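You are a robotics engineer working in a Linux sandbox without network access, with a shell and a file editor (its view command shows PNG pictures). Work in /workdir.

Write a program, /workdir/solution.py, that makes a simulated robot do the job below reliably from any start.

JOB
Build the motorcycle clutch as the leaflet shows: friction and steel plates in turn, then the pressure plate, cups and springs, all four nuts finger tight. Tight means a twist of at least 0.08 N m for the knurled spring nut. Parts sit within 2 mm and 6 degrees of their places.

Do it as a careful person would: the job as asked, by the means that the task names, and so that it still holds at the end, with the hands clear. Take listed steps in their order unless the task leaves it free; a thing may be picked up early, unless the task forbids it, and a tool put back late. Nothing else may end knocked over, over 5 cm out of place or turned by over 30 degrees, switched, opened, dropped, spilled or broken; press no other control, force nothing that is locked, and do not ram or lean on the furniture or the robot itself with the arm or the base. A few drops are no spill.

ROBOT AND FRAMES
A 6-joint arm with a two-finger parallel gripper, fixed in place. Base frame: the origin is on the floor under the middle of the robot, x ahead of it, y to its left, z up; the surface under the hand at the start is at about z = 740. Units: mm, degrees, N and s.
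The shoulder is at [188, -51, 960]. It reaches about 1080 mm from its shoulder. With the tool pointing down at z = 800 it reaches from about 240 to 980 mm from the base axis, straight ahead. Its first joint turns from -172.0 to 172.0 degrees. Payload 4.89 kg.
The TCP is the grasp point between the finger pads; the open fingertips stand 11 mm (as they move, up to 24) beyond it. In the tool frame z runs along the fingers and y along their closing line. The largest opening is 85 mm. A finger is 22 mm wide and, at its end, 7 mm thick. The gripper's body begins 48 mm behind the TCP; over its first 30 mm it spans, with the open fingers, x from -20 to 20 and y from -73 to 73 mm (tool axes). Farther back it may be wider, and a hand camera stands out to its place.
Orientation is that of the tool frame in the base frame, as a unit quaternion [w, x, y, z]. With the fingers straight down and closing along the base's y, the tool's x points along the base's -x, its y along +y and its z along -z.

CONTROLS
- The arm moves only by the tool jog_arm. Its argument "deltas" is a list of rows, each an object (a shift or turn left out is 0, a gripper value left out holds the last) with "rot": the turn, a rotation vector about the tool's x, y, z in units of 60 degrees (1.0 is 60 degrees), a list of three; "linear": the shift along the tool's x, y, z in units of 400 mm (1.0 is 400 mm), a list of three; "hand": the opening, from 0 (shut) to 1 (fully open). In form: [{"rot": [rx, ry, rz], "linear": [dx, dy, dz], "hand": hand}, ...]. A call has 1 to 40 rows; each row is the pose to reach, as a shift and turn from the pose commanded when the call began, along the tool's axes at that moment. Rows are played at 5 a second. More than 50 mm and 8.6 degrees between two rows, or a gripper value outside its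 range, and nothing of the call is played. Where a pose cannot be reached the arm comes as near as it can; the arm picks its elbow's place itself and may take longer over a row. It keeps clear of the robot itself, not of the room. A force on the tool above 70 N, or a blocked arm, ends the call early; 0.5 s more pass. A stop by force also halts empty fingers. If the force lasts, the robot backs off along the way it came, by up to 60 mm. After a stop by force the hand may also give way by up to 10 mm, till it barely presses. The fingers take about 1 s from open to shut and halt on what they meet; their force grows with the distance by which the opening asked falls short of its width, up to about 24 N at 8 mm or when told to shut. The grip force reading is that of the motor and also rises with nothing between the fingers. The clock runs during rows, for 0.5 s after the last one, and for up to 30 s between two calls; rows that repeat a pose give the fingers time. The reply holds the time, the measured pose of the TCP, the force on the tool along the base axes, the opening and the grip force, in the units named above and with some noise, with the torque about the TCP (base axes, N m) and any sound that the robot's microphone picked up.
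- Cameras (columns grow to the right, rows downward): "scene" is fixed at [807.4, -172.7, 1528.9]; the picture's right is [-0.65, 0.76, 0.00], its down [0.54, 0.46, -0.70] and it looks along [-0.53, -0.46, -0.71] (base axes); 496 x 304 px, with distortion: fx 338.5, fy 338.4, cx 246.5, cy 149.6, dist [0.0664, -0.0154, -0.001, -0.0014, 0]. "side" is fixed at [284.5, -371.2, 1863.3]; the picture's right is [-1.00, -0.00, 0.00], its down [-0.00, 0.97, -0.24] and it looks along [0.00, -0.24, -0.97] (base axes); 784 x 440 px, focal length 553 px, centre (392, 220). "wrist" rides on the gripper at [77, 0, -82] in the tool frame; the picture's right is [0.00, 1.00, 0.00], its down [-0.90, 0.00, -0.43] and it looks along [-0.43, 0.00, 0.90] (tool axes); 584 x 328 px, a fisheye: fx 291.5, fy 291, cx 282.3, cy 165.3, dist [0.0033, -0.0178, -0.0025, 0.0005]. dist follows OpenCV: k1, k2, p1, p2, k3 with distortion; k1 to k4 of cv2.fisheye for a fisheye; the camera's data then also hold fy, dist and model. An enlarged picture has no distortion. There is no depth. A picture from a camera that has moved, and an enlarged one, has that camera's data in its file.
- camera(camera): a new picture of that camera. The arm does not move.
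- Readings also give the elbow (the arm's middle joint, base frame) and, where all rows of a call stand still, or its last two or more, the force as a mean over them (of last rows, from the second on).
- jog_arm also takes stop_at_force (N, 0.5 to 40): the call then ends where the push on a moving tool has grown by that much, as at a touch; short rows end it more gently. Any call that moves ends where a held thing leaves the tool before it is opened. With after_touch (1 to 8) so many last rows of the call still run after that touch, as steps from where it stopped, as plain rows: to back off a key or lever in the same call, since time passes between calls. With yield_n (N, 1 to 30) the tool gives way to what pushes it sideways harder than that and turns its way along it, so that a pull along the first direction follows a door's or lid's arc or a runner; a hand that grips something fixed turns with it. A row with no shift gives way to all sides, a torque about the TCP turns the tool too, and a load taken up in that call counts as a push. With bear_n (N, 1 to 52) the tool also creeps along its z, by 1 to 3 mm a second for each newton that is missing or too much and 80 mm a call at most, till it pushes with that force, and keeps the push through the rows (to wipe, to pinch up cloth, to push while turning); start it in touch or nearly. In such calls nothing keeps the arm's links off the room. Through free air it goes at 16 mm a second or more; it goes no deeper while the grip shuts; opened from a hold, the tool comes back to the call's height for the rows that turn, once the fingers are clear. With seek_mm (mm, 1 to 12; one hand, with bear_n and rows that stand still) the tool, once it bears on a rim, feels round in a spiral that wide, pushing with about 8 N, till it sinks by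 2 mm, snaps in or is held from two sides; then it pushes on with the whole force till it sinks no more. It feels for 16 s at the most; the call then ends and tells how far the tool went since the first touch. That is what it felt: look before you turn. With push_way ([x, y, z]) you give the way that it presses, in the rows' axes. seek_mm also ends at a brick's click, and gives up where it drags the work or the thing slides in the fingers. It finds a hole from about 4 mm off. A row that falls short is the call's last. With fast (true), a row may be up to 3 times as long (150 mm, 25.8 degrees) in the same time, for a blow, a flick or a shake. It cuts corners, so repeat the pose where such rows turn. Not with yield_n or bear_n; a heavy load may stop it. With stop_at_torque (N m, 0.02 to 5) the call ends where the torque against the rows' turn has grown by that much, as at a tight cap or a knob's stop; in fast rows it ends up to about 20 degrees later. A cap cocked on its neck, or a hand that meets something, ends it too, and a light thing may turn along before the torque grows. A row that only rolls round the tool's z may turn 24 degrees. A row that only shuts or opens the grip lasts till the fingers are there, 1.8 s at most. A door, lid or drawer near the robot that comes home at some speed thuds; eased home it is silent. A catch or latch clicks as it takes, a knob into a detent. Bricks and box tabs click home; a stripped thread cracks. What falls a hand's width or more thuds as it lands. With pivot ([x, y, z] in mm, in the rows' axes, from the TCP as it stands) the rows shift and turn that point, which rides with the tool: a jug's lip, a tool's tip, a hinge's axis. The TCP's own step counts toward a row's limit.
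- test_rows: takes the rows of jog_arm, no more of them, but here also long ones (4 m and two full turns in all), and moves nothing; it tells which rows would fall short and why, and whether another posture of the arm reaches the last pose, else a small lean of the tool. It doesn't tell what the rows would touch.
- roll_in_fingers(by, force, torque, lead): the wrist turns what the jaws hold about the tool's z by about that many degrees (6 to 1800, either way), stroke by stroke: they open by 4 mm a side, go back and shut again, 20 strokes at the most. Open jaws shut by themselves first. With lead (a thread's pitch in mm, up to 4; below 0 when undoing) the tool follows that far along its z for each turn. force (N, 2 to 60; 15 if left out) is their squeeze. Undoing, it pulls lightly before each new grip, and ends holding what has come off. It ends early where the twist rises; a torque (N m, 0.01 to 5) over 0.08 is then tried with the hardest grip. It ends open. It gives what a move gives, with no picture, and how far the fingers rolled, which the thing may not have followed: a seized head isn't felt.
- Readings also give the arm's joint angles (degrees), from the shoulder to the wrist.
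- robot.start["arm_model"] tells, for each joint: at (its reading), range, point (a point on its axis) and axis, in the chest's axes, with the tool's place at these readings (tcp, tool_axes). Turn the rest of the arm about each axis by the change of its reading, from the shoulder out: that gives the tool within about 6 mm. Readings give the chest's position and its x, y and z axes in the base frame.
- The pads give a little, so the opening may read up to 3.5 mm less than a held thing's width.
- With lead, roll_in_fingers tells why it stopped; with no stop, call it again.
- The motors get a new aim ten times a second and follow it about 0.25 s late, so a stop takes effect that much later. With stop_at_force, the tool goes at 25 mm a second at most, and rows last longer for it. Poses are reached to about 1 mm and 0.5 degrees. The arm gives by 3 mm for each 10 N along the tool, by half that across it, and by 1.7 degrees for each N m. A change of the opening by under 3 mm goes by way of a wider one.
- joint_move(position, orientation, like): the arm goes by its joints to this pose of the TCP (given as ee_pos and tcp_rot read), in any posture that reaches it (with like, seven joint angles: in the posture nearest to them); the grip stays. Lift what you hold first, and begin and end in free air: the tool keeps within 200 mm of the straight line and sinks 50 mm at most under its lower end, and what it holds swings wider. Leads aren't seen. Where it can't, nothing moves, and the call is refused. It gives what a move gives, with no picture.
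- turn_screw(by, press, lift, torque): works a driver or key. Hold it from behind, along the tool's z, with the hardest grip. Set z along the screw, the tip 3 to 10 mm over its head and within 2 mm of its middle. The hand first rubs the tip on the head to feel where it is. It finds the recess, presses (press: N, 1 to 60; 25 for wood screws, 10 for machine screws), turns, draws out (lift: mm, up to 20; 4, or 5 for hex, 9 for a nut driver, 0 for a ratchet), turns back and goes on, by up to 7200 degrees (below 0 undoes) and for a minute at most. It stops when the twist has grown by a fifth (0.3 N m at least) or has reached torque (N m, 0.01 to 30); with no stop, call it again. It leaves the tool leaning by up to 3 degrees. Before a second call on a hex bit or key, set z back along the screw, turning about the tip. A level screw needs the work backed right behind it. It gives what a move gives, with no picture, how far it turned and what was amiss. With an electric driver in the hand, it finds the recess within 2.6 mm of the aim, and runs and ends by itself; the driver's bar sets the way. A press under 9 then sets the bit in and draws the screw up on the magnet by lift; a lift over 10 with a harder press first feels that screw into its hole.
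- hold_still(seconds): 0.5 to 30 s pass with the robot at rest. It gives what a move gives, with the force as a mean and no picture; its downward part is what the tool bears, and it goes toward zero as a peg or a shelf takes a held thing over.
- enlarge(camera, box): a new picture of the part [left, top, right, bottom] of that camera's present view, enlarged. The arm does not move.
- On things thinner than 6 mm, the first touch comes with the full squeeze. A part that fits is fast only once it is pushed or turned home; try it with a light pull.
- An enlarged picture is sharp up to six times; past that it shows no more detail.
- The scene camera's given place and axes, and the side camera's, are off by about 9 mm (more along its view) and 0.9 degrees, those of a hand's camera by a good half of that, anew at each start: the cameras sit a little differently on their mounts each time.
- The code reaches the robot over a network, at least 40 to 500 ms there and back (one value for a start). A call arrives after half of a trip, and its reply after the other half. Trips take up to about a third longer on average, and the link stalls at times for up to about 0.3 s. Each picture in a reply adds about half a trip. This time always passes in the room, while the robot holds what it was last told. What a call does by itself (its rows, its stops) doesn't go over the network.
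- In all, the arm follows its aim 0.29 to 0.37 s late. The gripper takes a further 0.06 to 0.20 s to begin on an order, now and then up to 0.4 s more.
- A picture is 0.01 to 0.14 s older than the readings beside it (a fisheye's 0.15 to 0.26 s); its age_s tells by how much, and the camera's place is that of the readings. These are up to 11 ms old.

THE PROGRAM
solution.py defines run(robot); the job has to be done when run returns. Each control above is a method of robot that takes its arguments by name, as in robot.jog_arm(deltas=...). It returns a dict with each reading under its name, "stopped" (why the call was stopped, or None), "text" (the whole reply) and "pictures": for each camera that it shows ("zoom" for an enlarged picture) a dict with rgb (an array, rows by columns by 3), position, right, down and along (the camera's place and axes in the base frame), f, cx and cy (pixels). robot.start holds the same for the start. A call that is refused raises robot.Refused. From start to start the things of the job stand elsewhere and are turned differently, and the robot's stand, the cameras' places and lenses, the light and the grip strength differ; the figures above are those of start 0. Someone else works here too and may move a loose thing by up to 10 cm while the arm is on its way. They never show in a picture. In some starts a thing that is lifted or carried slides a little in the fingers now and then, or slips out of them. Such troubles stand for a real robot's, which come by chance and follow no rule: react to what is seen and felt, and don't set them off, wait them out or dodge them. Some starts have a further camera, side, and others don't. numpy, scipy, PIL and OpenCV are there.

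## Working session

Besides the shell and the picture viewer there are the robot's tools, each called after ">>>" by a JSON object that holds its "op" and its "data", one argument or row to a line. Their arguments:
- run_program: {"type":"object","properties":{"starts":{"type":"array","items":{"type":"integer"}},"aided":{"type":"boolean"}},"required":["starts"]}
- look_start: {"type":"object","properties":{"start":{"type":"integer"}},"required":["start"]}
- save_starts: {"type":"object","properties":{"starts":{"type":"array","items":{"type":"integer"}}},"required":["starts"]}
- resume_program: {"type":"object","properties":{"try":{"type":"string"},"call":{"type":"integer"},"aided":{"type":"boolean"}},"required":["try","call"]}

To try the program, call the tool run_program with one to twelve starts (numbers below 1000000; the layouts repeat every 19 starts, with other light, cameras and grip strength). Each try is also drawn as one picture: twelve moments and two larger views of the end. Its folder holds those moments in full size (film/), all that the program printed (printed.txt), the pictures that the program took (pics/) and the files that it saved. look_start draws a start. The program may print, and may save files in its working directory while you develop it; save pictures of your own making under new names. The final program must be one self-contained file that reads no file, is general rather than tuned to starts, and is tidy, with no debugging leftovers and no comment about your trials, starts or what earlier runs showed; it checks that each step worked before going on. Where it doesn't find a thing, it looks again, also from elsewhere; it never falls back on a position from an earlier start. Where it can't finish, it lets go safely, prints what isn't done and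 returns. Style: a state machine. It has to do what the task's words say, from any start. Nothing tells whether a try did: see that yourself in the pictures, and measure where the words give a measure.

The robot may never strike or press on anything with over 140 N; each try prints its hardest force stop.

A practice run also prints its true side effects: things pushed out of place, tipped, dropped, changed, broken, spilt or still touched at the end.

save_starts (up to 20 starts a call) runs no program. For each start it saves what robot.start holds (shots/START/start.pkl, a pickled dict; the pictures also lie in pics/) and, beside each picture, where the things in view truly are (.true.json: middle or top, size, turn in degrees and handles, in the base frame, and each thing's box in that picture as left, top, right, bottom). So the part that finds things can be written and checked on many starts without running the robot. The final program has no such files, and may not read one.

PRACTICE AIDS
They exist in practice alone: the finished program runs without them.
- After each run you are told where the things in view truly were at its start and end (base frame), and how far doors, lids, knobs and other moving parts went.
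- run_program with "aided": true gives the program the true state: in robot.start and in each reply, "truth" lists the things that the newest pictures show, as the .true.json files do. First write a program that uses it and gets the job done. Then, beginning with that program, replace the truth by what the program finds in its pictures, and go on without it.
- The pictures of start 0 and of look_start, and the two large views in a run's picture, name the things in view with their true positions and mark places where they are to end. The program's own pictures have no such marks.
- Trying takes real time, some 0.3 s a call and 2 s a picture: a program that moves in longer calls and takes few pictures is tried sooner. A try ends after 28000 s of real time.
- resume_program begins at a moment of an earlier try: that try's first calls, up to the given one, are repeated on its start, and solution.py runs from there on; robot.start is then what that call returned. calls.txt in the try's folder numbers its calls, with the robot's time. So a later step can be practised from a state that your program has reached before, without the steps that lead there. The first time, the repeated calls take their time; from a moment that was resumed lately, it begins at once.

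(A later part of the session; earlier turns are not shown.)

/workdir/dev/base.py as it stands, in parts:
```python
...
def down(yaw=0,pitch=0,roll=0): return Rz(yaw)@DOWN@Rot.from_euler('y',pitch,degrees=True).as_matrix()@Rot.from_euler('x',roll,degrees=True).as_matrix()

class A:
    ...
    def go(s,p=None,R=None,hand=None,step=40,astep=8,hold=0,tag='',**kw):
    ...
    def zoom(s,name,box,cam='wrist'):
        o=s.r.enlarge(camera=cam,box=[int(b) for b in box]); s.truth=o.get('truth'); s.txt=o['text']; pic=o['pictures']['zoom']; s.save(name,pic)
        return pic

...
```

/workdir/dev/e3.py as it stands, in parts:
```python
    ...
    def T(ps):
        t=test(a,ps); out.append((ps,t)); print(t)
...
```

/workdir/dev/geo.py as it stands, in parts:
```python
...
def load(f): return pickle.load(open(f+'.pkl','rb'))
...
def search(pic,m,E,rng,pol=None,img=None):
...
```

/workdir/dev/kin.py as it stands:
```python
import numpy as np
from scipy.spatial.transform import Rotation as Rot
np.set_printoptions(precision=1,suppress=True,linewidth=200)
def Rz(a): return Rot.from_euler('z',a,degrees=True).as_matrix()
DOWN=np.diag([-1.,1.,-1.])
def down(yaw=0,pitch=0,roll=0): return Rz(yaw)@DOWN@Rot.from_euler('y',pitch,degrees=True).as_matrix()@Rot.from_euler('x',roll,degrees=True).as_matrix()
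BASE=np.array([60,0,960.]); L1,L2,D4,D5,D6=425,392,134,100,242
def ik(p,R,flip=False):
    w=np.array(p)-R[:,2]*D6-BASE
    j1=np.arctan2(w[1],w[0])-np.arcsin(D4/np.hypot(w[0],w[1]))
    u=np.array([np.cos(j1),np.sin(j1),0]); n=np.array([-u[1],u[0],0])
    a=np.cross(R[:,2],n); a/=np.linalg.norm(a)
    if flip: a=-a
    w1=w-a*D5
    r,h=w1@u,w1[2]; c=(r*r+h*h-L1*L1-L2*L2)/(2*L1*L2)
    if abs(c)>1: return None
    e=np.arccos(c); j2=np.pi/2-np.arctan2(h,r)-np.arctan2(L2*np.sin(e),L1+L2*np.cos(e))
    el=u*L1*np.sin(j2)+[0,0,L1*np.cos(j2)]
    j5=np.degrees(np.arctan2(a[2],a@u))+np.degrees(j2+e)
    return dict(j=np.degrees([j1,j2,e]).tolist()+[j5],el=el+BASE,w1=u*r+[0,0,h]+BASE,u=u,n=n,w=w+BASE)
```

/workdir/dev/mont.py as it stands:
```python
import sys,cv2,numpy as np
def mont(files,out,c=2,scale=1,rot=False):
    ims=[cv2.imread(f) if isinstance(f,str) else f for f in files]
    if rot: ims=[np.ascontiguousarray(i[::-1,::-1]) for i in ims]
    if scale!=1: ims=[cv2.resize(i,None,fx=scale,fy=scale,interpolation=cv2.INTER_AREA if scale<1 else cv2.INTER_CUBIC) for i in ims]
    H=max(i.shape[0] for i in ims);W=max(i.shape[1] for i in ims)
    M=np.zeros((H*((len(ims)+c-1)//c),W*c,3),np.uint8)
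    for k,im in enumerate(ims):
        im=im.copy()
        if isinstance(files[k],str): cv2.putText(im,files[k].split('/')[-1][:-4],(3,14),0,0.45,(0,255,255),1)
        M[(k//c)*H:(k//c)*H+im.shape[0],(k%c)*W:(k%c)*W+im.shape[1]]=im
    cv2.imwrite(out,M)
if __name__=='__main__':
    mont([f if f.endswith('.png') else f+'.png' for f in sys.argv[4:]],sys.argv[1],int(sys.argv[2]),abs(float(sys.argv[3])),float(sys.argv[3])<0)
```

>>> {"op": "run_program", "data": {
  "starts": [0],
  "aided": true
}}

```text
start 0: the program ran to its end; ended at 33 s after 57 calls; force stops 0; side effects: none; picture: runs/008_start0/film.png
truly, at the start (base frame, mm): friction plate middle [395.0, -577.0, 755.0], turned 180.0 degrees; steel clutch plate middle [15.0, -577.0, 754.0], turned -177.0 degrees; friction plate middle [395.0, -747.0, 755.0], turned 176.0 degrees; steel clutch plate middle [15.0, -747.0, 754.0], turned 178.0 degrees; friction plate middle [587.0, -557.0, 753.0], turned -171.0 degrees; steel clutch plate middle [-156.0, -577.0, 754.0], turned -179.0 degrees; friction plate middle [565.0, -747.0, 755.0], turned 177.0 degrees; pressure plate middle [-200.0, -563.0, 766.0], turned 27.0 degrees; spring cup middle [294.0, -615.0, 750.0], turned -92.0 degrees; clutch spring middle [213.0, -861.0, 755.0], turned -89.0 degrees; spring cup middle [192.0, -635.0, 750.0], turned -116.0 degrees; clutch spring middle [157.0, -494.0, 755.0], turned -16.0 degrees; spring cup middle [162.0, -566.0, 750.0], turned -167.0 degrees; clutch spring middle [242.0, -633.0, 755.0], turned 75.0 degrees; spring cup middle [133.0, -621.0, 750.0], turned -135.0 degrees; clutch spring middle [178.0, -846.0, 755.0], turned -35.0 degrees
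truly, at the end (base frame, mm): friction plate middle [395.0, -577.0, 755.0], turned 180.0 degrees; steel clutch plate middle [15.0, -577.0, 754.0], turned -177.0 degrees; friction plate middle [395.0, -747.0, 755.0], turned 176.0 degrees; steel clutch plate middle [15.0, -747.0, 754.0], turned 178.0 degrees; friction plate middle [587.0, -557.0, 753.0], turned -171.0 degrees; steel clutch plate middle [-156.0, -577.0, 754.0], turned -179.0 degrees; friction plate middle [565.0, -747.0, 755.0], turned 177.0 degrees; pressure plate middle [-200.0, -563.0, 766.0], turned 27.0 degrees; spring cup middle [294.0, -615.0, 750.0], turned -92.0 degrees; clutch spring middle [213.0, -861.0, 755.0], turned -89.0 degrees; spring cup middle [192.0, -635.0, 750.0], turned -116.0 degrees; clutch spring middle [157.0, -494.0, 755.0], turned -16.0 degrees; spring cup middle [162.0, -566.0, 750.0], turned -167.0 degrees; clutch spring middle [242.0, -633.0, 755.0], turned 75.0 degrees; spring cup middle [133.0, -621.0, 750.0], turned -135.0 degrees; clutch spring middle [178.0, -846.0, 755.0], turned -35.0 degrees
[28.0, -2.0, 10.0] degrees about the base axes)
would fall short: row 3, 4 (row 3: the arm would meet the robot's body; short by 162.0 mm and 14.0 degrees; no clear posture reaches the last pose from here)
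would fall short: row 4 (row 4: the arm would meet the robot's body; short by 92.0 mm and 0.0 degrees; no clear posture reaches the last pose from here; it does with the tool turned by [6.0, 14.0, 3.0] degrees about the base axes)
would fall short: row 4 (row 4: the arm would meet the robot's body; short by 175.0 mm and 0.0 degrees; no clear posture reaches the last pose from here; it does with the tool turned by [14.0, 26.0, 5.0] degrees about the base axes)
would fall short: row 3, 4 (row 3: the arm would meet the robot's body; short by 24.0 mm and 2.0 degrees; no clear posture reaches the last pose from here)
would fall short: row 3, 4 (row 3: the arm would meet the robot's body; short by 125.0 mm and 9.0 degrees; no clear posture reaches the last pose from here)
would fall short: row 3, 4 (row 3: the arm would meet the robot's body; short by 206.0 mm and 16.0 degrees; no clear posture reaches the last pose from here)
would fall short: row 3, 4 (row 3: the arm would meet the robot's body; short by 277.0 mm and 21.0 degrees; no clear posture reaches the last pose from here; it does with the tool turned by [-30.0, 4.0, -4.0] degrees about the base axes)
would fall short: row 4 (row 4: the arm would meet the robot's body; short by 111.0 mm and 0.0 degrees; another posture of the arm reaches the last pose)
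would fall short: row 4 (row 4: the arm would meet the robot's body; short by 182.0 mm and 0.0 degrees; another posture of the arm reaches the last pose)
would fall short: row 3, 4 (row 3: the arm would meet the robot's body; short by 35.0 mm and 3.0 degrees; another posture of the arm reaches the last pose)
would fall short: row 3, 4 (row 3: the arm would meet the robot's body; short by 145.0 mm and 10.0 degrees; another posture of the arm reaches the last pose)
would fall short: row 3, 4 (row 3: the arm would meet the robot's body; short by 227.0 mm and 16.0 degrees; another posture of the arm reaches the last pose)
would fall short: row 3, 4 (row 3: the arm would meet the robot's body; short by 299.0 mm and 21.0 degrees; another posture of the arm reaches the last pose)
every row is in reach
would fall short: row 3, 4, 5 (row 3: the arm would meet the robot's body; short by 172.0 mm and 12.0 degrees; another posture of the arm reaches the last pose)
```

```bash
cd /workdir/dev; cat > k2.py <<'EOF'
from kin import *
import pickle,re,glob
out=pickle.load(open(sorted(glob.glob('../runs/*/body.pkl'))[-1],'rb'))
POST=np.array([-97,-168.])
def seg(a,b):
    a=a[:2];b=b[:2];t=np.clip((POST-a)@(b-a)/((b-a)@(b-a)),0,1); return np.linalg.norm(a+t*(b-a)-POST),t
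for ps,t in out:
    m=re.search(r'row (\d+): ([^;]*); short by ([\d.]+) mm',t)
    if not m: print('   ok',ik(*ps[-1])['j'][:1],ps[-1][0]); continue
    k=int(m[1])-1
    if k==0: print('first',t); continue
    f=1-float(m[3])/np.linalg.norm(ps[k][0]-ps[k-1][0])
    p=ps[k-1][0]+(ps[k][0]-ps[k-1][0])*f; R=ps[k-1][1]@Rot.from_rotvec(Rot.from_matrix(ps[k-1][1].T@ps[k][1]).as_rotvec()*f).as_matrix()
    s=ik(p,R); n=s['n']
    d,tt=seg(s['el']+7*n,s['w1']+7*n)
    print(k,p,np.array(s['j']),'fore %.0f t %.2f z %.0f  elbow %.0f upper %.0f'%(d,tt,s['el'][2]+tt*(s['w1'][2]-s['el'][2]),seg(s['el']+7*n,s['el']+138*n)[0],seg(BASE+138*n,s['el']+138*n)[0]), m[2][-10:])
EOF
python3 k2.py
```

```text
2 [ 101.  -325.1  765. ] [-107.    10.   151.4  161.4] fore 108 t 1.00 z 1007  elbow 171 upper 273 bot's body
2 [  62.9 -401.7  765. ] [-109.1   16.8  139.8  156.6] fore 100 t 0.56 z 1166  elbow 133 upper 247 bot's body
2 [  42.6 -477.3  765. ] [-108.4   23.4  127.7  151.1] fore 103 t 0.21 z 1277  elbow 111 upper 237 bot's body
2 [  -8.7 -550.9  765. ] [-111.1   30.1  114.8  144.9] fore 93 t 0.00 z 1328  elbow 93 upper 224 bot's body
3 [ -73.9 -619.   765. ] [-114.4   37.2  100.9  138.1] fore 89 t 0.00 z 1299  elbow 89 upper 211 bot's body
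3 [-146.4 -659.5  765. ] [-118.6   42.8   89.7  132.5] fore 93 t 0.00 z 1272  elbow 93 upper 196 bot's body
2 [  92. -326.  830.] [-108.5   -5.3  147.9  142.5] fore 103 t 1.00 z 1072  elbow 269 upper 313 bot's body
2 [  71.9 -401.6  830. ] [-107.8    5.4  137.1  142.5] fore 105 t 0.70 z 1164  elbow 198 upper 290 bot's body
3 [  -7.4 -473.6  830. ] [-114.4   14.5  125.3  139.8] fore 81 t 0.44 z 1239  elbow 138 upper 239 bot's body
2 [  16.2 -552.9  830. ] [-108.5   22.7  112.9  135.6] fore 103 t 0.16 z 1306  elbow 112 upper 238 bot's body
2 [ -45.  -624.6  830. ] [-111.8   31.    99.   130.1] fore 91 t 0.00 z 1324  elbow 91 upper 222 bot's body
3 [ -98.4 -673.6  830. ] [-114.4   37.4   87.7  125.1] fore 90 t 0.00 z 1298  elbow 90 upper 212 bot's body
2 [  90.  -326.2  900. ] [-108.9  -16.7  141.7  125. ] fore 102 t 1.00 z 1142  elbow 347 upper 313 bot's body
2 [  79.9 -401.4  900. ] [-106.6   -4.   132.1  128.1] fore 109 t 0.76 z 1199  elbow 260 upper 316 bot's body
3 [  -9.3 -473.2  900. ] [-114.6    6.7  121.1  127.8] fore 80 t 0.54 z 1251  elbow 187 upper 270 bot's body
2 [  -3.7 -551.3  900. ] [-110.6   16.2  109.1  125.2] fore 95 t 0.29 z 1302  elbow 134 upper 245 bot's body
2 [ -22.1 -627.1  900. ] [-109.7   25.4   95.6  121. ] fore 98 t 0.09 z 1327  elbow 102 upper 231 bot's body
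2 [ -76.4 -679.1  900. ] [-112.5   32.6   84.   116.7] fore 89 t 0.00 z 1318  elbow 89 upper 219 bot's body
2 [  90.  -326.2 1000. ] [-108.9  -24.9  130.2  105.3] fore 102 t 1.00 z 1242  elbow 402 upper 313 bot's body
2 [  83.9 -401.4 1000. ] [-106.1  -12.2  122.1  109.9] fore 111 t 0.80 z 1269  elbow 315 upper 317 bot's body
3 [ -10.3 -473.  1000. ] [-114.7   -0.8  112.2  111.4] fore 79 t 0.61 z 1297  elbow 238 upper 303 bot's body
3 [ -40.6 -546.3 1000. ] [-114.4    9.7  100.7  110.4] fore 81 t 0.40 z 1324  elbow 167 upper 257 bot's body
2 [  -7.2 -628.8 1000. ] [-108.3   19.8   87.7  107.5] fore 103 t 0.17 z 1339  elbow 122 upper 243 bot's body
2 [ -56.6 -681.6 1000. ] [-110.9   27.7   76.1  103.9] fore 94 t 0.04 z 1332  elbow 95 upper 225 bot's body
   ok [-112.00000000000001] [ -40.5 -606.5  765. ]
3 [-137.2 -656.2  765. ] [-118.    42.2   90.8  133.1] fore 92 t 0.00 z 1275  elbow 92 upper 198 bot's body
3 [-231.5 -671.8  765. ] [-124.    47.2   81.   128.1] fore 95 t 0.00 z 1249  elbow 95 upper 174 bot's body
3 [-314.9 -655.3  765. ] [-130.    49.7   75.9  125.6] fore 96 t 0.00 z 1235  elbow 96 upper 150 bot's body
3 [-385. -616.  765.] [-136.    50.3   74.7  125. ] fore 97 t 0.00 z 1232  elbow 97 upper 126 bot's body
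3 [-439.1 -560.   765. ] [-142.    49.1   77.   126.1] fore 99 t 0.00 z 1238  elbow 94 upper 102 bot's body
   ok [-112.00000000000001] [   2.  -501.2  765. ]
3 [ -86.2 -560.4  765. ] [-118.    42.3   87.1  101.4] fore 92 t 0.00 z 1275  elbow 92 upper 198 bot's body
3 [-169.1 -579.3  765. ] [-124.    47.2   77.6   96.7] fore 95 t 0.00 z 1249  elbow 95 upper 174 bot's body
3 [-243.2 -569.8  765. ] [-130.    49.8   72.3   94.1] fore 97 t 0.00 z 1234  elbow 97 upper 150 bot's body
3 [-304.7 -538.5  765. ] [-136.    50.4   71.1   93.5] fore 98 t 0.00 z 1231  elbow 98 upper 126 bot's body
3 [-351.1 -491.2  765. ] [-142.    49.2   73.5   94.7] fore 99 t 0.00 z 1237  elbow 95 upper 102 bot's body
3 [ -12.2 -536.4  850. ] [-112.    31.2   91.6   94.9] fore 90 t 0.00 z 1323  elbow 90 upper 221 bot's body
3 [-112.9 -610.7  850. ] [-118.    42.8   71.6   86.3] fore 94 t 0.00 z 1272  elbow 94 upper 198 bot's body
3 [-196.  -619.1  850. ] [-124.    47.6   62.6   82.3] fore 97 t 0.00 z 1246  elbow 97 upper 174 bot's body
3 [-270.8 -602.7  850. ] [-130.    50.3   57.7   80. ] fore 99 t 0.00 z 1232  elbow 99 upper 150 bot's body
3 [-334.2 -566.9  850. ] [-136.    50.7   56.9   79.6] fore 99 t 0.00 z 1229  elbow 99 upper 126 bot's body
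2 [-257.  -607.2  850. ] [-128.8   49.9   58.4   80.3] fore 99 t 0.00 z 1234  elbow 99 upper 155 bot's body
3 [ -59.2 -652.8  950. ] [-112.    31.1   76.4   97.5] fore 90 t 0.00 z 1324  elbow 90 upper 221 bot's body
3 [-165.8 -710.1  950. ] [-118.    43.    56.5   89.6] fore 95 t 0.00 z 1271  elbow 95 upper 198 bot's body
2 [-229.8 -710.2  950. ] [-122.3   46.7   49.9   86.7] fore 97 t 0.00 z 1251  elbow 97 upper 181 bot's body
2 [-208. -712.  950.] [-120.8   45.6   51.9   87.5] fore 97 t 0.00 z 1257  elbow 97 upper 187 bot's body
2 [-206.6 -712.3  950. ] [-120.7   45.6   52.    87.6] fore 97 t 0.00 z 1257  elbow 97 upper 187 bot's body
2 [-215.5 -711.7  950. ] [-121.3   46.    51.2   87.2] fore 97 t 0.00 z 1255  elbow 97 upper 185 bot's body
3 [ -82.1 -709.4 1050. ] [-112.    31.2   63.4   94.6] fore 90 t 0.00 z 1323  elbow 90 upper 221 bot's body
3 [-188.8 -753.4 1050. ] [-118.    43.1   43.7   86.8] fore 96 t 0.00 z 1270  elbow 96 upper 198 bot's body
2 [-242.8 -748.5 1050. ] [-121.6   46.1   38.5   84.6] fore 96 t 0.00 z 1255  elbow 96 upper 184 bot's body
2 [-216.9 -752.7 1050. ] [-119.8   44.9   40.6   85.5] fore 97 t 0.00 z 1261  elbow 97 upper 191 bot's body
2 [-218.8 -752.5 1050. ] [-119.9   45.    40.4   85.4] fore 97 t 0.00 z 1261  elbow 97 upper 190 bot's body
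2 [-230.9 -751.  1050. ] [-120.8   45.6   39.3   84.9] fore 97 t 0.00 z 1257  elbow 97 upper 187 bot's body
   ok [-155.0] [-608.4 -459.5  765. ]
2 [-255.7 -734.5  900. ] [-122.9   47.1   58.9  105.9] fore 97 t 0.00 z 1250  elbow 97 upper 179 bot's body
```

```bash
cd /workdir; cat > dev/e3.py <<'EOF'
def run(robot):
    a=A(robot)
    a.go([320,-560,900],down(-70),hand=0.2)
    a.go([330,-540,850],hold=2)
    p0=a.p.copy(); a.take=lambda o,tag='':(setattr(a,'last',o),o)[1]
    for ax in (0,1,2):
        for s in [.25,.5,.75,1,1.25,1.5,1.75,2,1.75,1.5,1.25,1,.75,.5,.25,0]:
            p=p0.copy(); p[ax]+=s; a.go(p)
            print('R',ax,s,(np.array(a.last['ee_pos'])-p0).round(1),a.last['joint angles'])
    a.go([315,-520,790],hold=1); a.zoom('tip',[200,140,360,300])
    for z in (770,768,766,765,764,763,762,761):
        a.go([315,-520,z]); o=robot.hold_still(seconds=0.5); print('Z',z,o['ee_pos'],o['mean force'])
    a.go([315,-520,790])
    o=a.go([315,-520,755],step=3,stop_at_force=6); print(o['text'])
    print(robot.hold_still(seconds=0.5)['text'])
    a.go([315,-520,800])
    for h in (0,.2,.4,.7,1):
        a.go(hand=h,hold=3); a.zoom('fin%d'%(h*10),[170,100,398,328]); print(a.last['grip_width'])
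EOF
cat dev/base.py dev/e3.py > solution.py
```

```text
(no output)
```

>>> {"op": "run_program", "data": {
  "starts": [0],
  "aided": true
}}

```text
start 0: the program ran to its end; ended at 119 s after 82 calls; force stops 0; side effects: none; picture: runs/009_start0/film.png
truly, at the start (base frame, mm): friction plate middle [395.0, -577.0, 755.0], turned 180.0 degrees; steel clutch plate middle [15.0, -577.0, 754.0], turned -177.0 degrees; friction plate middle [395.0, -747.0, 755.0], turned 176.0 degrees; steel clutch plate middle [15.0, -747.0, 754.0], turned 178.0 degrees; friction plate middle [587.0, -557.0, 753.0], turned -171.0 degrees; steel clutch plate middle [-156.0, -577.0, 754.0], turned -179.0 degrees; friction plate middle [565.0, -747.0, 755.0], turned 177.0 degrees; pressure plate middle [-200.0, -563.0, 766.0], turned 27.0 degrees; spring cup middle [294.0, -615.0, 750.0], turned -92.0 degrees; clutch spring middle [213.0, -861.0, 755.0], turned -89.0 degrees; spring cup middle [192.0, -635.0, 750.0], turned -116.0 degrees; clutch spring middle [157.0, -494.0, 755.0], turned -16.0 degrees; spring cup middle [162.0, -566.0, 750.0], turned -167.0 degrees; clutch spring middle [242.0, -633.0, 755.0], turned 75.0 degrees; spring cup middle [133.0, -621.0, 750.0], turned -135.0 degrees; clutch spring middle [178.0, -846.0, 755.0], turned -35.0 degrees
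truly, at the end (base frame, mm): friction plate middle [395.0, -577.0, 755.0], turned 180.0 degrees; steel clutch plate middle [15.0, -577.0, 754.0], turned -177.0 degrees; friction plate middle [395.0, -747.0, 755.0], turned 176.0 degrees; steel clutch plate middle [15.0, -747.0, 754.0], turned 178.0 degrees; friction plate middle [587.0, -557.0, 753.0], turned -171.0 degrees; steel clutch plate middle [-156.0, -577.0, 754.0], turned -179.0 degrees; friction plate middle [565.0, -747.0, 755.0], turned 177.0 degrees; pressure plate middle [-200.0, -563.0, 766.0], turned 27.0 degrees; spring cup middle [294.0, -615.0, 750.0], turned -92.0 degrees; clutch spring middle [213.0, -861.0, 755.0], turned -89.0 degrees; spring cup middle [192.0, -635.0, 750.0], turned -116.0 degrees; clutch spring middle [157.0, -494.0, 755.0], turned -16.0 degrees; spring cup middle [162.0, -566.0, 750.0], turned -167.0 degrees; clutch spring middle [242.0, -633.0, 755.0], turned 75.0 degrees; spring cup middle [133.0, -621.0, 750.0], turned -135.0 degrees; clutch spring middle [178.0, -846.0, 755.0], turned -35.0 degrees
 [-0.3  0.5  0.2] [-76.3, 25.9, 0.0, 103.8, 129.9, 89.9, -6.2]
R 2 0.5 [-0.3  0.5  0.2] [-76.3, 25.9, 0.0, 103.8, 129.9, 89.9, -6.2]
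R 2 0.75 [-0.3  0.5  0.2] [-76.3, 25.9, 0.0, 103.8, 129.9, 89.9, -6.2]
R 2 1 [-0.3  0.5  0.2] [-76.3, 25.9, 0.0, 103.8, 129.9, 89.9, -6.2]
R 2 1.25 [-0.3  0.5  0.2] [-76.3, 25.9, 0.0, 103.8, 129.9, 89.9, -6.2]
R 2 1.5 [-0.4  0.4  1.2] [-76.3, 25.8, 0.0, 103.7, 129.7, 89.9, -6.2]
R 2 1.75 [-0.4  0.3  1.2] [-76.3, 25.8, 0.0, 103.7, 129.7, 89.9, -6.2]
R 2 2 [-0.4  0.3  1.2] [-76.3, 25.8, 0.0, 103.7, 129.7, 89.9, -6.2]
R 2 1.75 [-0.4  0.3  1.2] [-76.3, 25.8, 0.0, 103.7, 129.7, 89.9, -6.2]
R 2 1.5 [-0.4  0.3  1.2] [-76.3, 25.8, 0.0, 103.7, 129.7, 89.9, -6.2]
R 2 1.25 [-0.3  0.5  0.3] [-76.3, 25.9, 0.0, 103.8, 129.9, 89.9, -6.2]
R 2 1 [-0.3  0.5  0.3] [-76.3, 25.9, 0.0, 103.8, 129.9, 89.9, -6.2]
R 2 0.75 [-0.3  0.5  0.3] [-76.3, 25.9, 0.0, 103.8, 129.9, 89.9, -6.2]
R 2 0.5 [-0.3  0.5  0.3] [-76.3, 25.9, 0.0, 103.8, 129.9, 89.9, -6.2]
R 2 0.25 [-0.3  0.5  0.3] [-76.3, 25.9, 0.0, 103.8, 129.9, 89.9, -6.2]
R 2 0 [-0.3  0.4 -0.7] [-76.3, 26.0, 0.0, 103.8, 130.0, 89.9, -6.2]
Z 770 [314.8, -520.3, 770.0] [-0.1, 0.05, 0.1]
Z 768 [314.7, -520.4, 768.3] [0.04, 0.0, 0.69]
Z 766 [314.6, -520.5, 768.2] [-0.84, 1.31, 7.44]
Z 765 [314.6, -520.5, 768.2] [-0.84, 1.71, 7.47]
Z 764 [314.6, -520.5, 768.1] [-0.69, 2.49, 9.84]
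Z 763 [314.6, -520.5, 768.1] [-1.2, 3.02, 12.32]
Z 762 [314.8, -520.4, 768.0] [-0.67, 3.73, 14.72]
Z 761 [315.1, -520.3, 767.9] [-0.59, 4.61, 16.88]
time_s: 99.9
ee_pos: [314.6, -519.7, 768.4]
tcp_rot: [0.001, 0.575, 0.818, 0.0]
contact_force: [-0.3, 0.7, 1.0]
ft_torque: [0.0, -0.03, -0.01]
grip_width: 17.5
grip_force: 0.0
joint angles: [-77.4, 31.8, 0.0, 110.8, 142.7, 89.8, -7.2]
elbow: [115.3, -213.8, 1322.9]
joints allow a turn about the tool's z of: [180.0, -160.0]
chest position: [-0.1, 0.0, 959.9]
chest axes: [[1.0, 0.0, 0.0], [0.0, 1.0, 0.0], [0.0, 0.0, 1.0]]
stopped in row 10: the force on the tool changed by as much as was asked; the commanded pose now lies on the row's line, as far along as the tool got
time_s: 101.4
ee_pos: [314.6, -519.7, 768.4]
tcp_rot: [0.002, 0.575, 0.818, 0.0]
contact_force: [-0.2, 0.2, 1.6]
mean force: [-0.04, -0.02, 0.17]
ft_torque: [0.02, -0.02, -0.05]
grip_width: 17.5
grip_force: 0.0
joint angles: [-77.3, 31.8, 0.0, 110.8, 142.8, 89.9, -7.2]
elbow: [115.3, -213.8, 1322.9]
chest position: [-0.1, 0.0, 959.9]
chest axes: [[1.0, 0.0, 0.0], [0.0, 1.0, 0.0], [0.0, 0.0, 1.0]]
0.0
16.6
34.0
60.2
85.2
```

```bash
cd /workdir; head -60 runs/009_start0/printed.txt | cut -c1-120; cd runs/009_start0; python3 ../../dev/mont.py ../../v/a.png 3 1 tip fin0 fin2 fin4 fin7 fin10
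```

```text
 t 3.2 p [319.2, -559.1, 900.3] F [-0.3, -0.5, -0.7] T [-0.01, -0.02, -0.03] w 16.9 gf 0.0 stop None []
 t 5.2 p [329.8, -539.5, 850.2] F [1.0, 0.3, -0.1] T [0.02, 0.02, 0.02] w 16.9 gf 0.1 stop None []
R 0 0.25 [-0.3  0.4  0.2] [-76.3, 25.9, 0.0, 103.8, 129.9, 89.9, -6.2]
R 0 0.5 [-0.3  0.4  0.2] [-76.3, 25.9, 0.0, 103.8, 129.9, 89.9, -6.2]
R 0 0.75 [ 0.5 -0.4 -1.1] [-76.3, 26.1, 0.0, 103.6, 129.9, 89.9, -6.1]
R 0 1 [ 0.4 -0.3 -1. ] [-76.3, 26.1, 0.0, 103.7, 129.9, 89.9, -6.1]
R 0 1.25 [ 0.4 -0.3 -1.1] [-76.3, 26.1, 0.0, 103.7, 129.9, 89.9, -6.1]
R 0 1.5 [ 1.3  0.3 -0.7] [-76.2, 26.1, 0.0, 103.7, 130.0, 89.9, -6.0]
R 0 1.75 [ 1.3  0.2 -0.8] [-76.2, 26.1, 0.0, 103.7, 130.0, 89.9, -6.0]
R 0 2 [ 1.3  0.2 -0.8] [-76.2, 26.1, 0.0, 103.7, 130.0, 89.9, -6.0]
R 0 1.75 [ 1.3  0.2 -0.7] [-76.2, 26.1, 0.0, 103.7, 130.0, 89.9, -6.0]
R 0 1.5 [ 1.3  0.2 -0.8] [-76.2, 26.1, 0.0, 103.7, 130.0, 89.9, -6.0]
R 0 1.25 [ 1.3  0.3 -0.8] [-76.2, 26.1, 0.0, 103.7, 130.0, 89.9, -6.0]
R 0 1 [ 1.3  0.3 -0.8] [-76.2, 26.1, 0.0, 103.7, 130.0, 89.9, -6.0]
R 0 0.75 [ 0.3 -0.5  0.5] [-76.3, 26.0, 0.0, 103.6, 129.8, 89.9, -6.1]
R 0 0.5 [ 0.3 -0.5  0.4] [-76.3, 26.0, 0.0, 103.6, 129.8, 89.9, -6.1]
R 0 0.25 [ 0.3 -0.5  0.4] [-76.3, 26.0, 0.0, 103.6, 129.8, 89.9, -6.1]
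R 0 0 [ 0.3 -0.5  0.4] [-76.3, 26.0, 0.0, 103.6, 129.8, 89.9, -6.1]
R 1 0.25 [-0.3  0.3 -0.8] [-76.3, 26.0, 0.0, 103.8, 130.0, 89.9, -6.2]
R 1 0.5 [-0.2  0.4 -0.8] [-76.3, 26.0, 0.0, 103.8, 130.0, 89.9, -6.2]
R 1 0.75 [-0.3  0.4 -0.8] [-76.3, 26.0, 0.0, 103.8, 130.0, 89.9, -6.2]
R 1 1 [-0.3  0.4 -0.8] [-76.3, 26.0, 0.0, 103.8, 130.0, 89.9, -6.2]
R 1 1.25 [ 0.   1.8 -0.7] [-76.3, 25.9, 0.0, 104.0, 130.1, 89.9, -6.1]
R 1 1.5 [-0.1  1.8 -0.7] [-76.3, 25.9, 0.0, 104.0, 130.1, 89.9, -6.1]
R 1 1.75 [-0.1  1.8 -0.7] [-76.3, 25.9, 0.0, 104.0, 130.1, 89.9, -6.1]
R 1 2 [-0.1  1.8 -0.7] [-76.3, 25.9, 0.0, 104.0, 130.1, 89.9, -6.1]
R 1 1.75 [-0.1  1.8 -0.7] [-76.3, 25.9, 0.0, 104.0, 130.1, 89.9, -6.1]
R 1 1.5 [-0.1  1.8 -0.7] [-76.3, 25.9, 0.0, 104.0, 130.1, 89.9, -6.1]
R 1 1.25 [ 0.4  1.2 -1. ] [-76.2, 26.0, 0.0, 103.9, 130.0, 89.9, -6.1]
R 1 1 [ 0.4  1.1 -1. ] [-76.2, 26.0, 0.0, 103.9, 130.0, 89.9, -6.1]
R 1 0.75 [-0.1  0.3 -0.9] [-76.3, 26.0, 0.0, 103.8, 130.0, 89.9, -6.2]
R 1 0.5 [-0.1  0.3 -0.9] [-76.3, 26.0, 0.0, 103.8, 130.0, 89.9, -6.2]
R 1 0.25 [-0.1  0.3 -0.9] [-76.3, 26.0, 0.0, 103.8, 130.0, 89.9, -6.2]
R 1 0 [-0.1  0.3 -0.9] [-76.3, 26.0, 0.0, 103.8, 130.0, 89.9, -6.2]
R 2 0.25 [-0.3  0.5  0.2] [-76.3, 25.9, 0.0, 103.8, 129.9, 89.9, -6.2]
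R 2 0.5 [-0.3  0.5  0.2] [-76.3, 25.9, 0.0, 103.8, 129.9, 89.9, -6.2]
R 2 0.75 [-0.3  0.5  0.2] [-76.3, 25.9, 0.0, 103.8, 129.9, 89.9, -6.2]
R 2 1 [-0.3  0.5  0.2] [-76.3, 25.9, 0.0, 103.8, 129.9, 89.9, -6.2]
R 2 1.25 [-0.3  0.5  0.2] [-76.3, 25.9, 0.0, 103.8, 129.9, 89.9, -6.2]
R 2 1.5 [-0.4  0.4  1.2] [-76.3, 25.8, 0.0, 103.7, 129.7, 89.9, -6.2]
R 2 1.75 [-0.4  0.3  1.2] [-76.3, 25.8, 0.0, 103.7, 129.7, 89.9, -6.2]
R 2 2 [-0.4  0.3  1.2] [-76.3, 25.8, 0.0, 103.7, 129.7, 89.9, -6.2]
R 2 1.75 [-0.4  0.3  1.2] [-76.3, 25.8, 0.0, 103.7, 129.7, 89.9, -6.2]
R 2 1.5 [-0.4  0.3  1.2] [-76.3, 25.8, 0.0, 103.7, 129.7, 89.9, -6.2]
R 2 1.25 [-0.3  0.5  0.3] [-76.3, 25.9, 0.0, 103.8, 129.9, 89.9, -6.2]
R 2 1 [-0.3  0.5  0.3] [-76.3, 25.9, 0.0, 103.8, 129.9, 89.9, -6.2]
R 2 0.75 [-0.3  0.5  0.3] [-76.3, 25.9, 0.0, 103.8, 129.9, 89.9, -6.2]
R 2 0.5 [-0.3  0.5  0.3] [-76.3, 25.9, 0.0, 103.8, 129.9, 89.9, -6.2]
R 2 0.25 [-0.3  0.5  0.3] [-76.3, 25.9, 0.0, 103.8, 129.9, 89.9, -6.2]
R 2 0 [-0.3  0.4 -0.7] [-76.3, 26.0, 0.0, 103.8, 130.0, 89.9, -6.2]
Z 770 [314.8, -520.3, 770.0] [-0.1, 0.05, 0.1]
Z 768 [314.7, -520.4, 768.3] [0.04, 0.0, 0.69]
Z 766 [314.6, -520.5, 768.2] [-0.84, 1.31, 7.44]
Z 765 [314.6, -520.5, 768.2] [-0.84, 1.71, 7.47]
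Z 764 [314.6, -520.5, 768.1] [-0.69, 2.49, 9.84]
Z 763 [314.6, -520.5, 768.1] [-1.2, 3.02, 12.32]
Z 762 [314.8, -520.4, 768.0] [-0.67, 3.73, 14.72]
Z 761 [315.1, -520.3, 767.9] [-0.59, 4.61, 16.88]
time_s: 99.9
ee_pos: [314.6, -519.7, 768.4]
```

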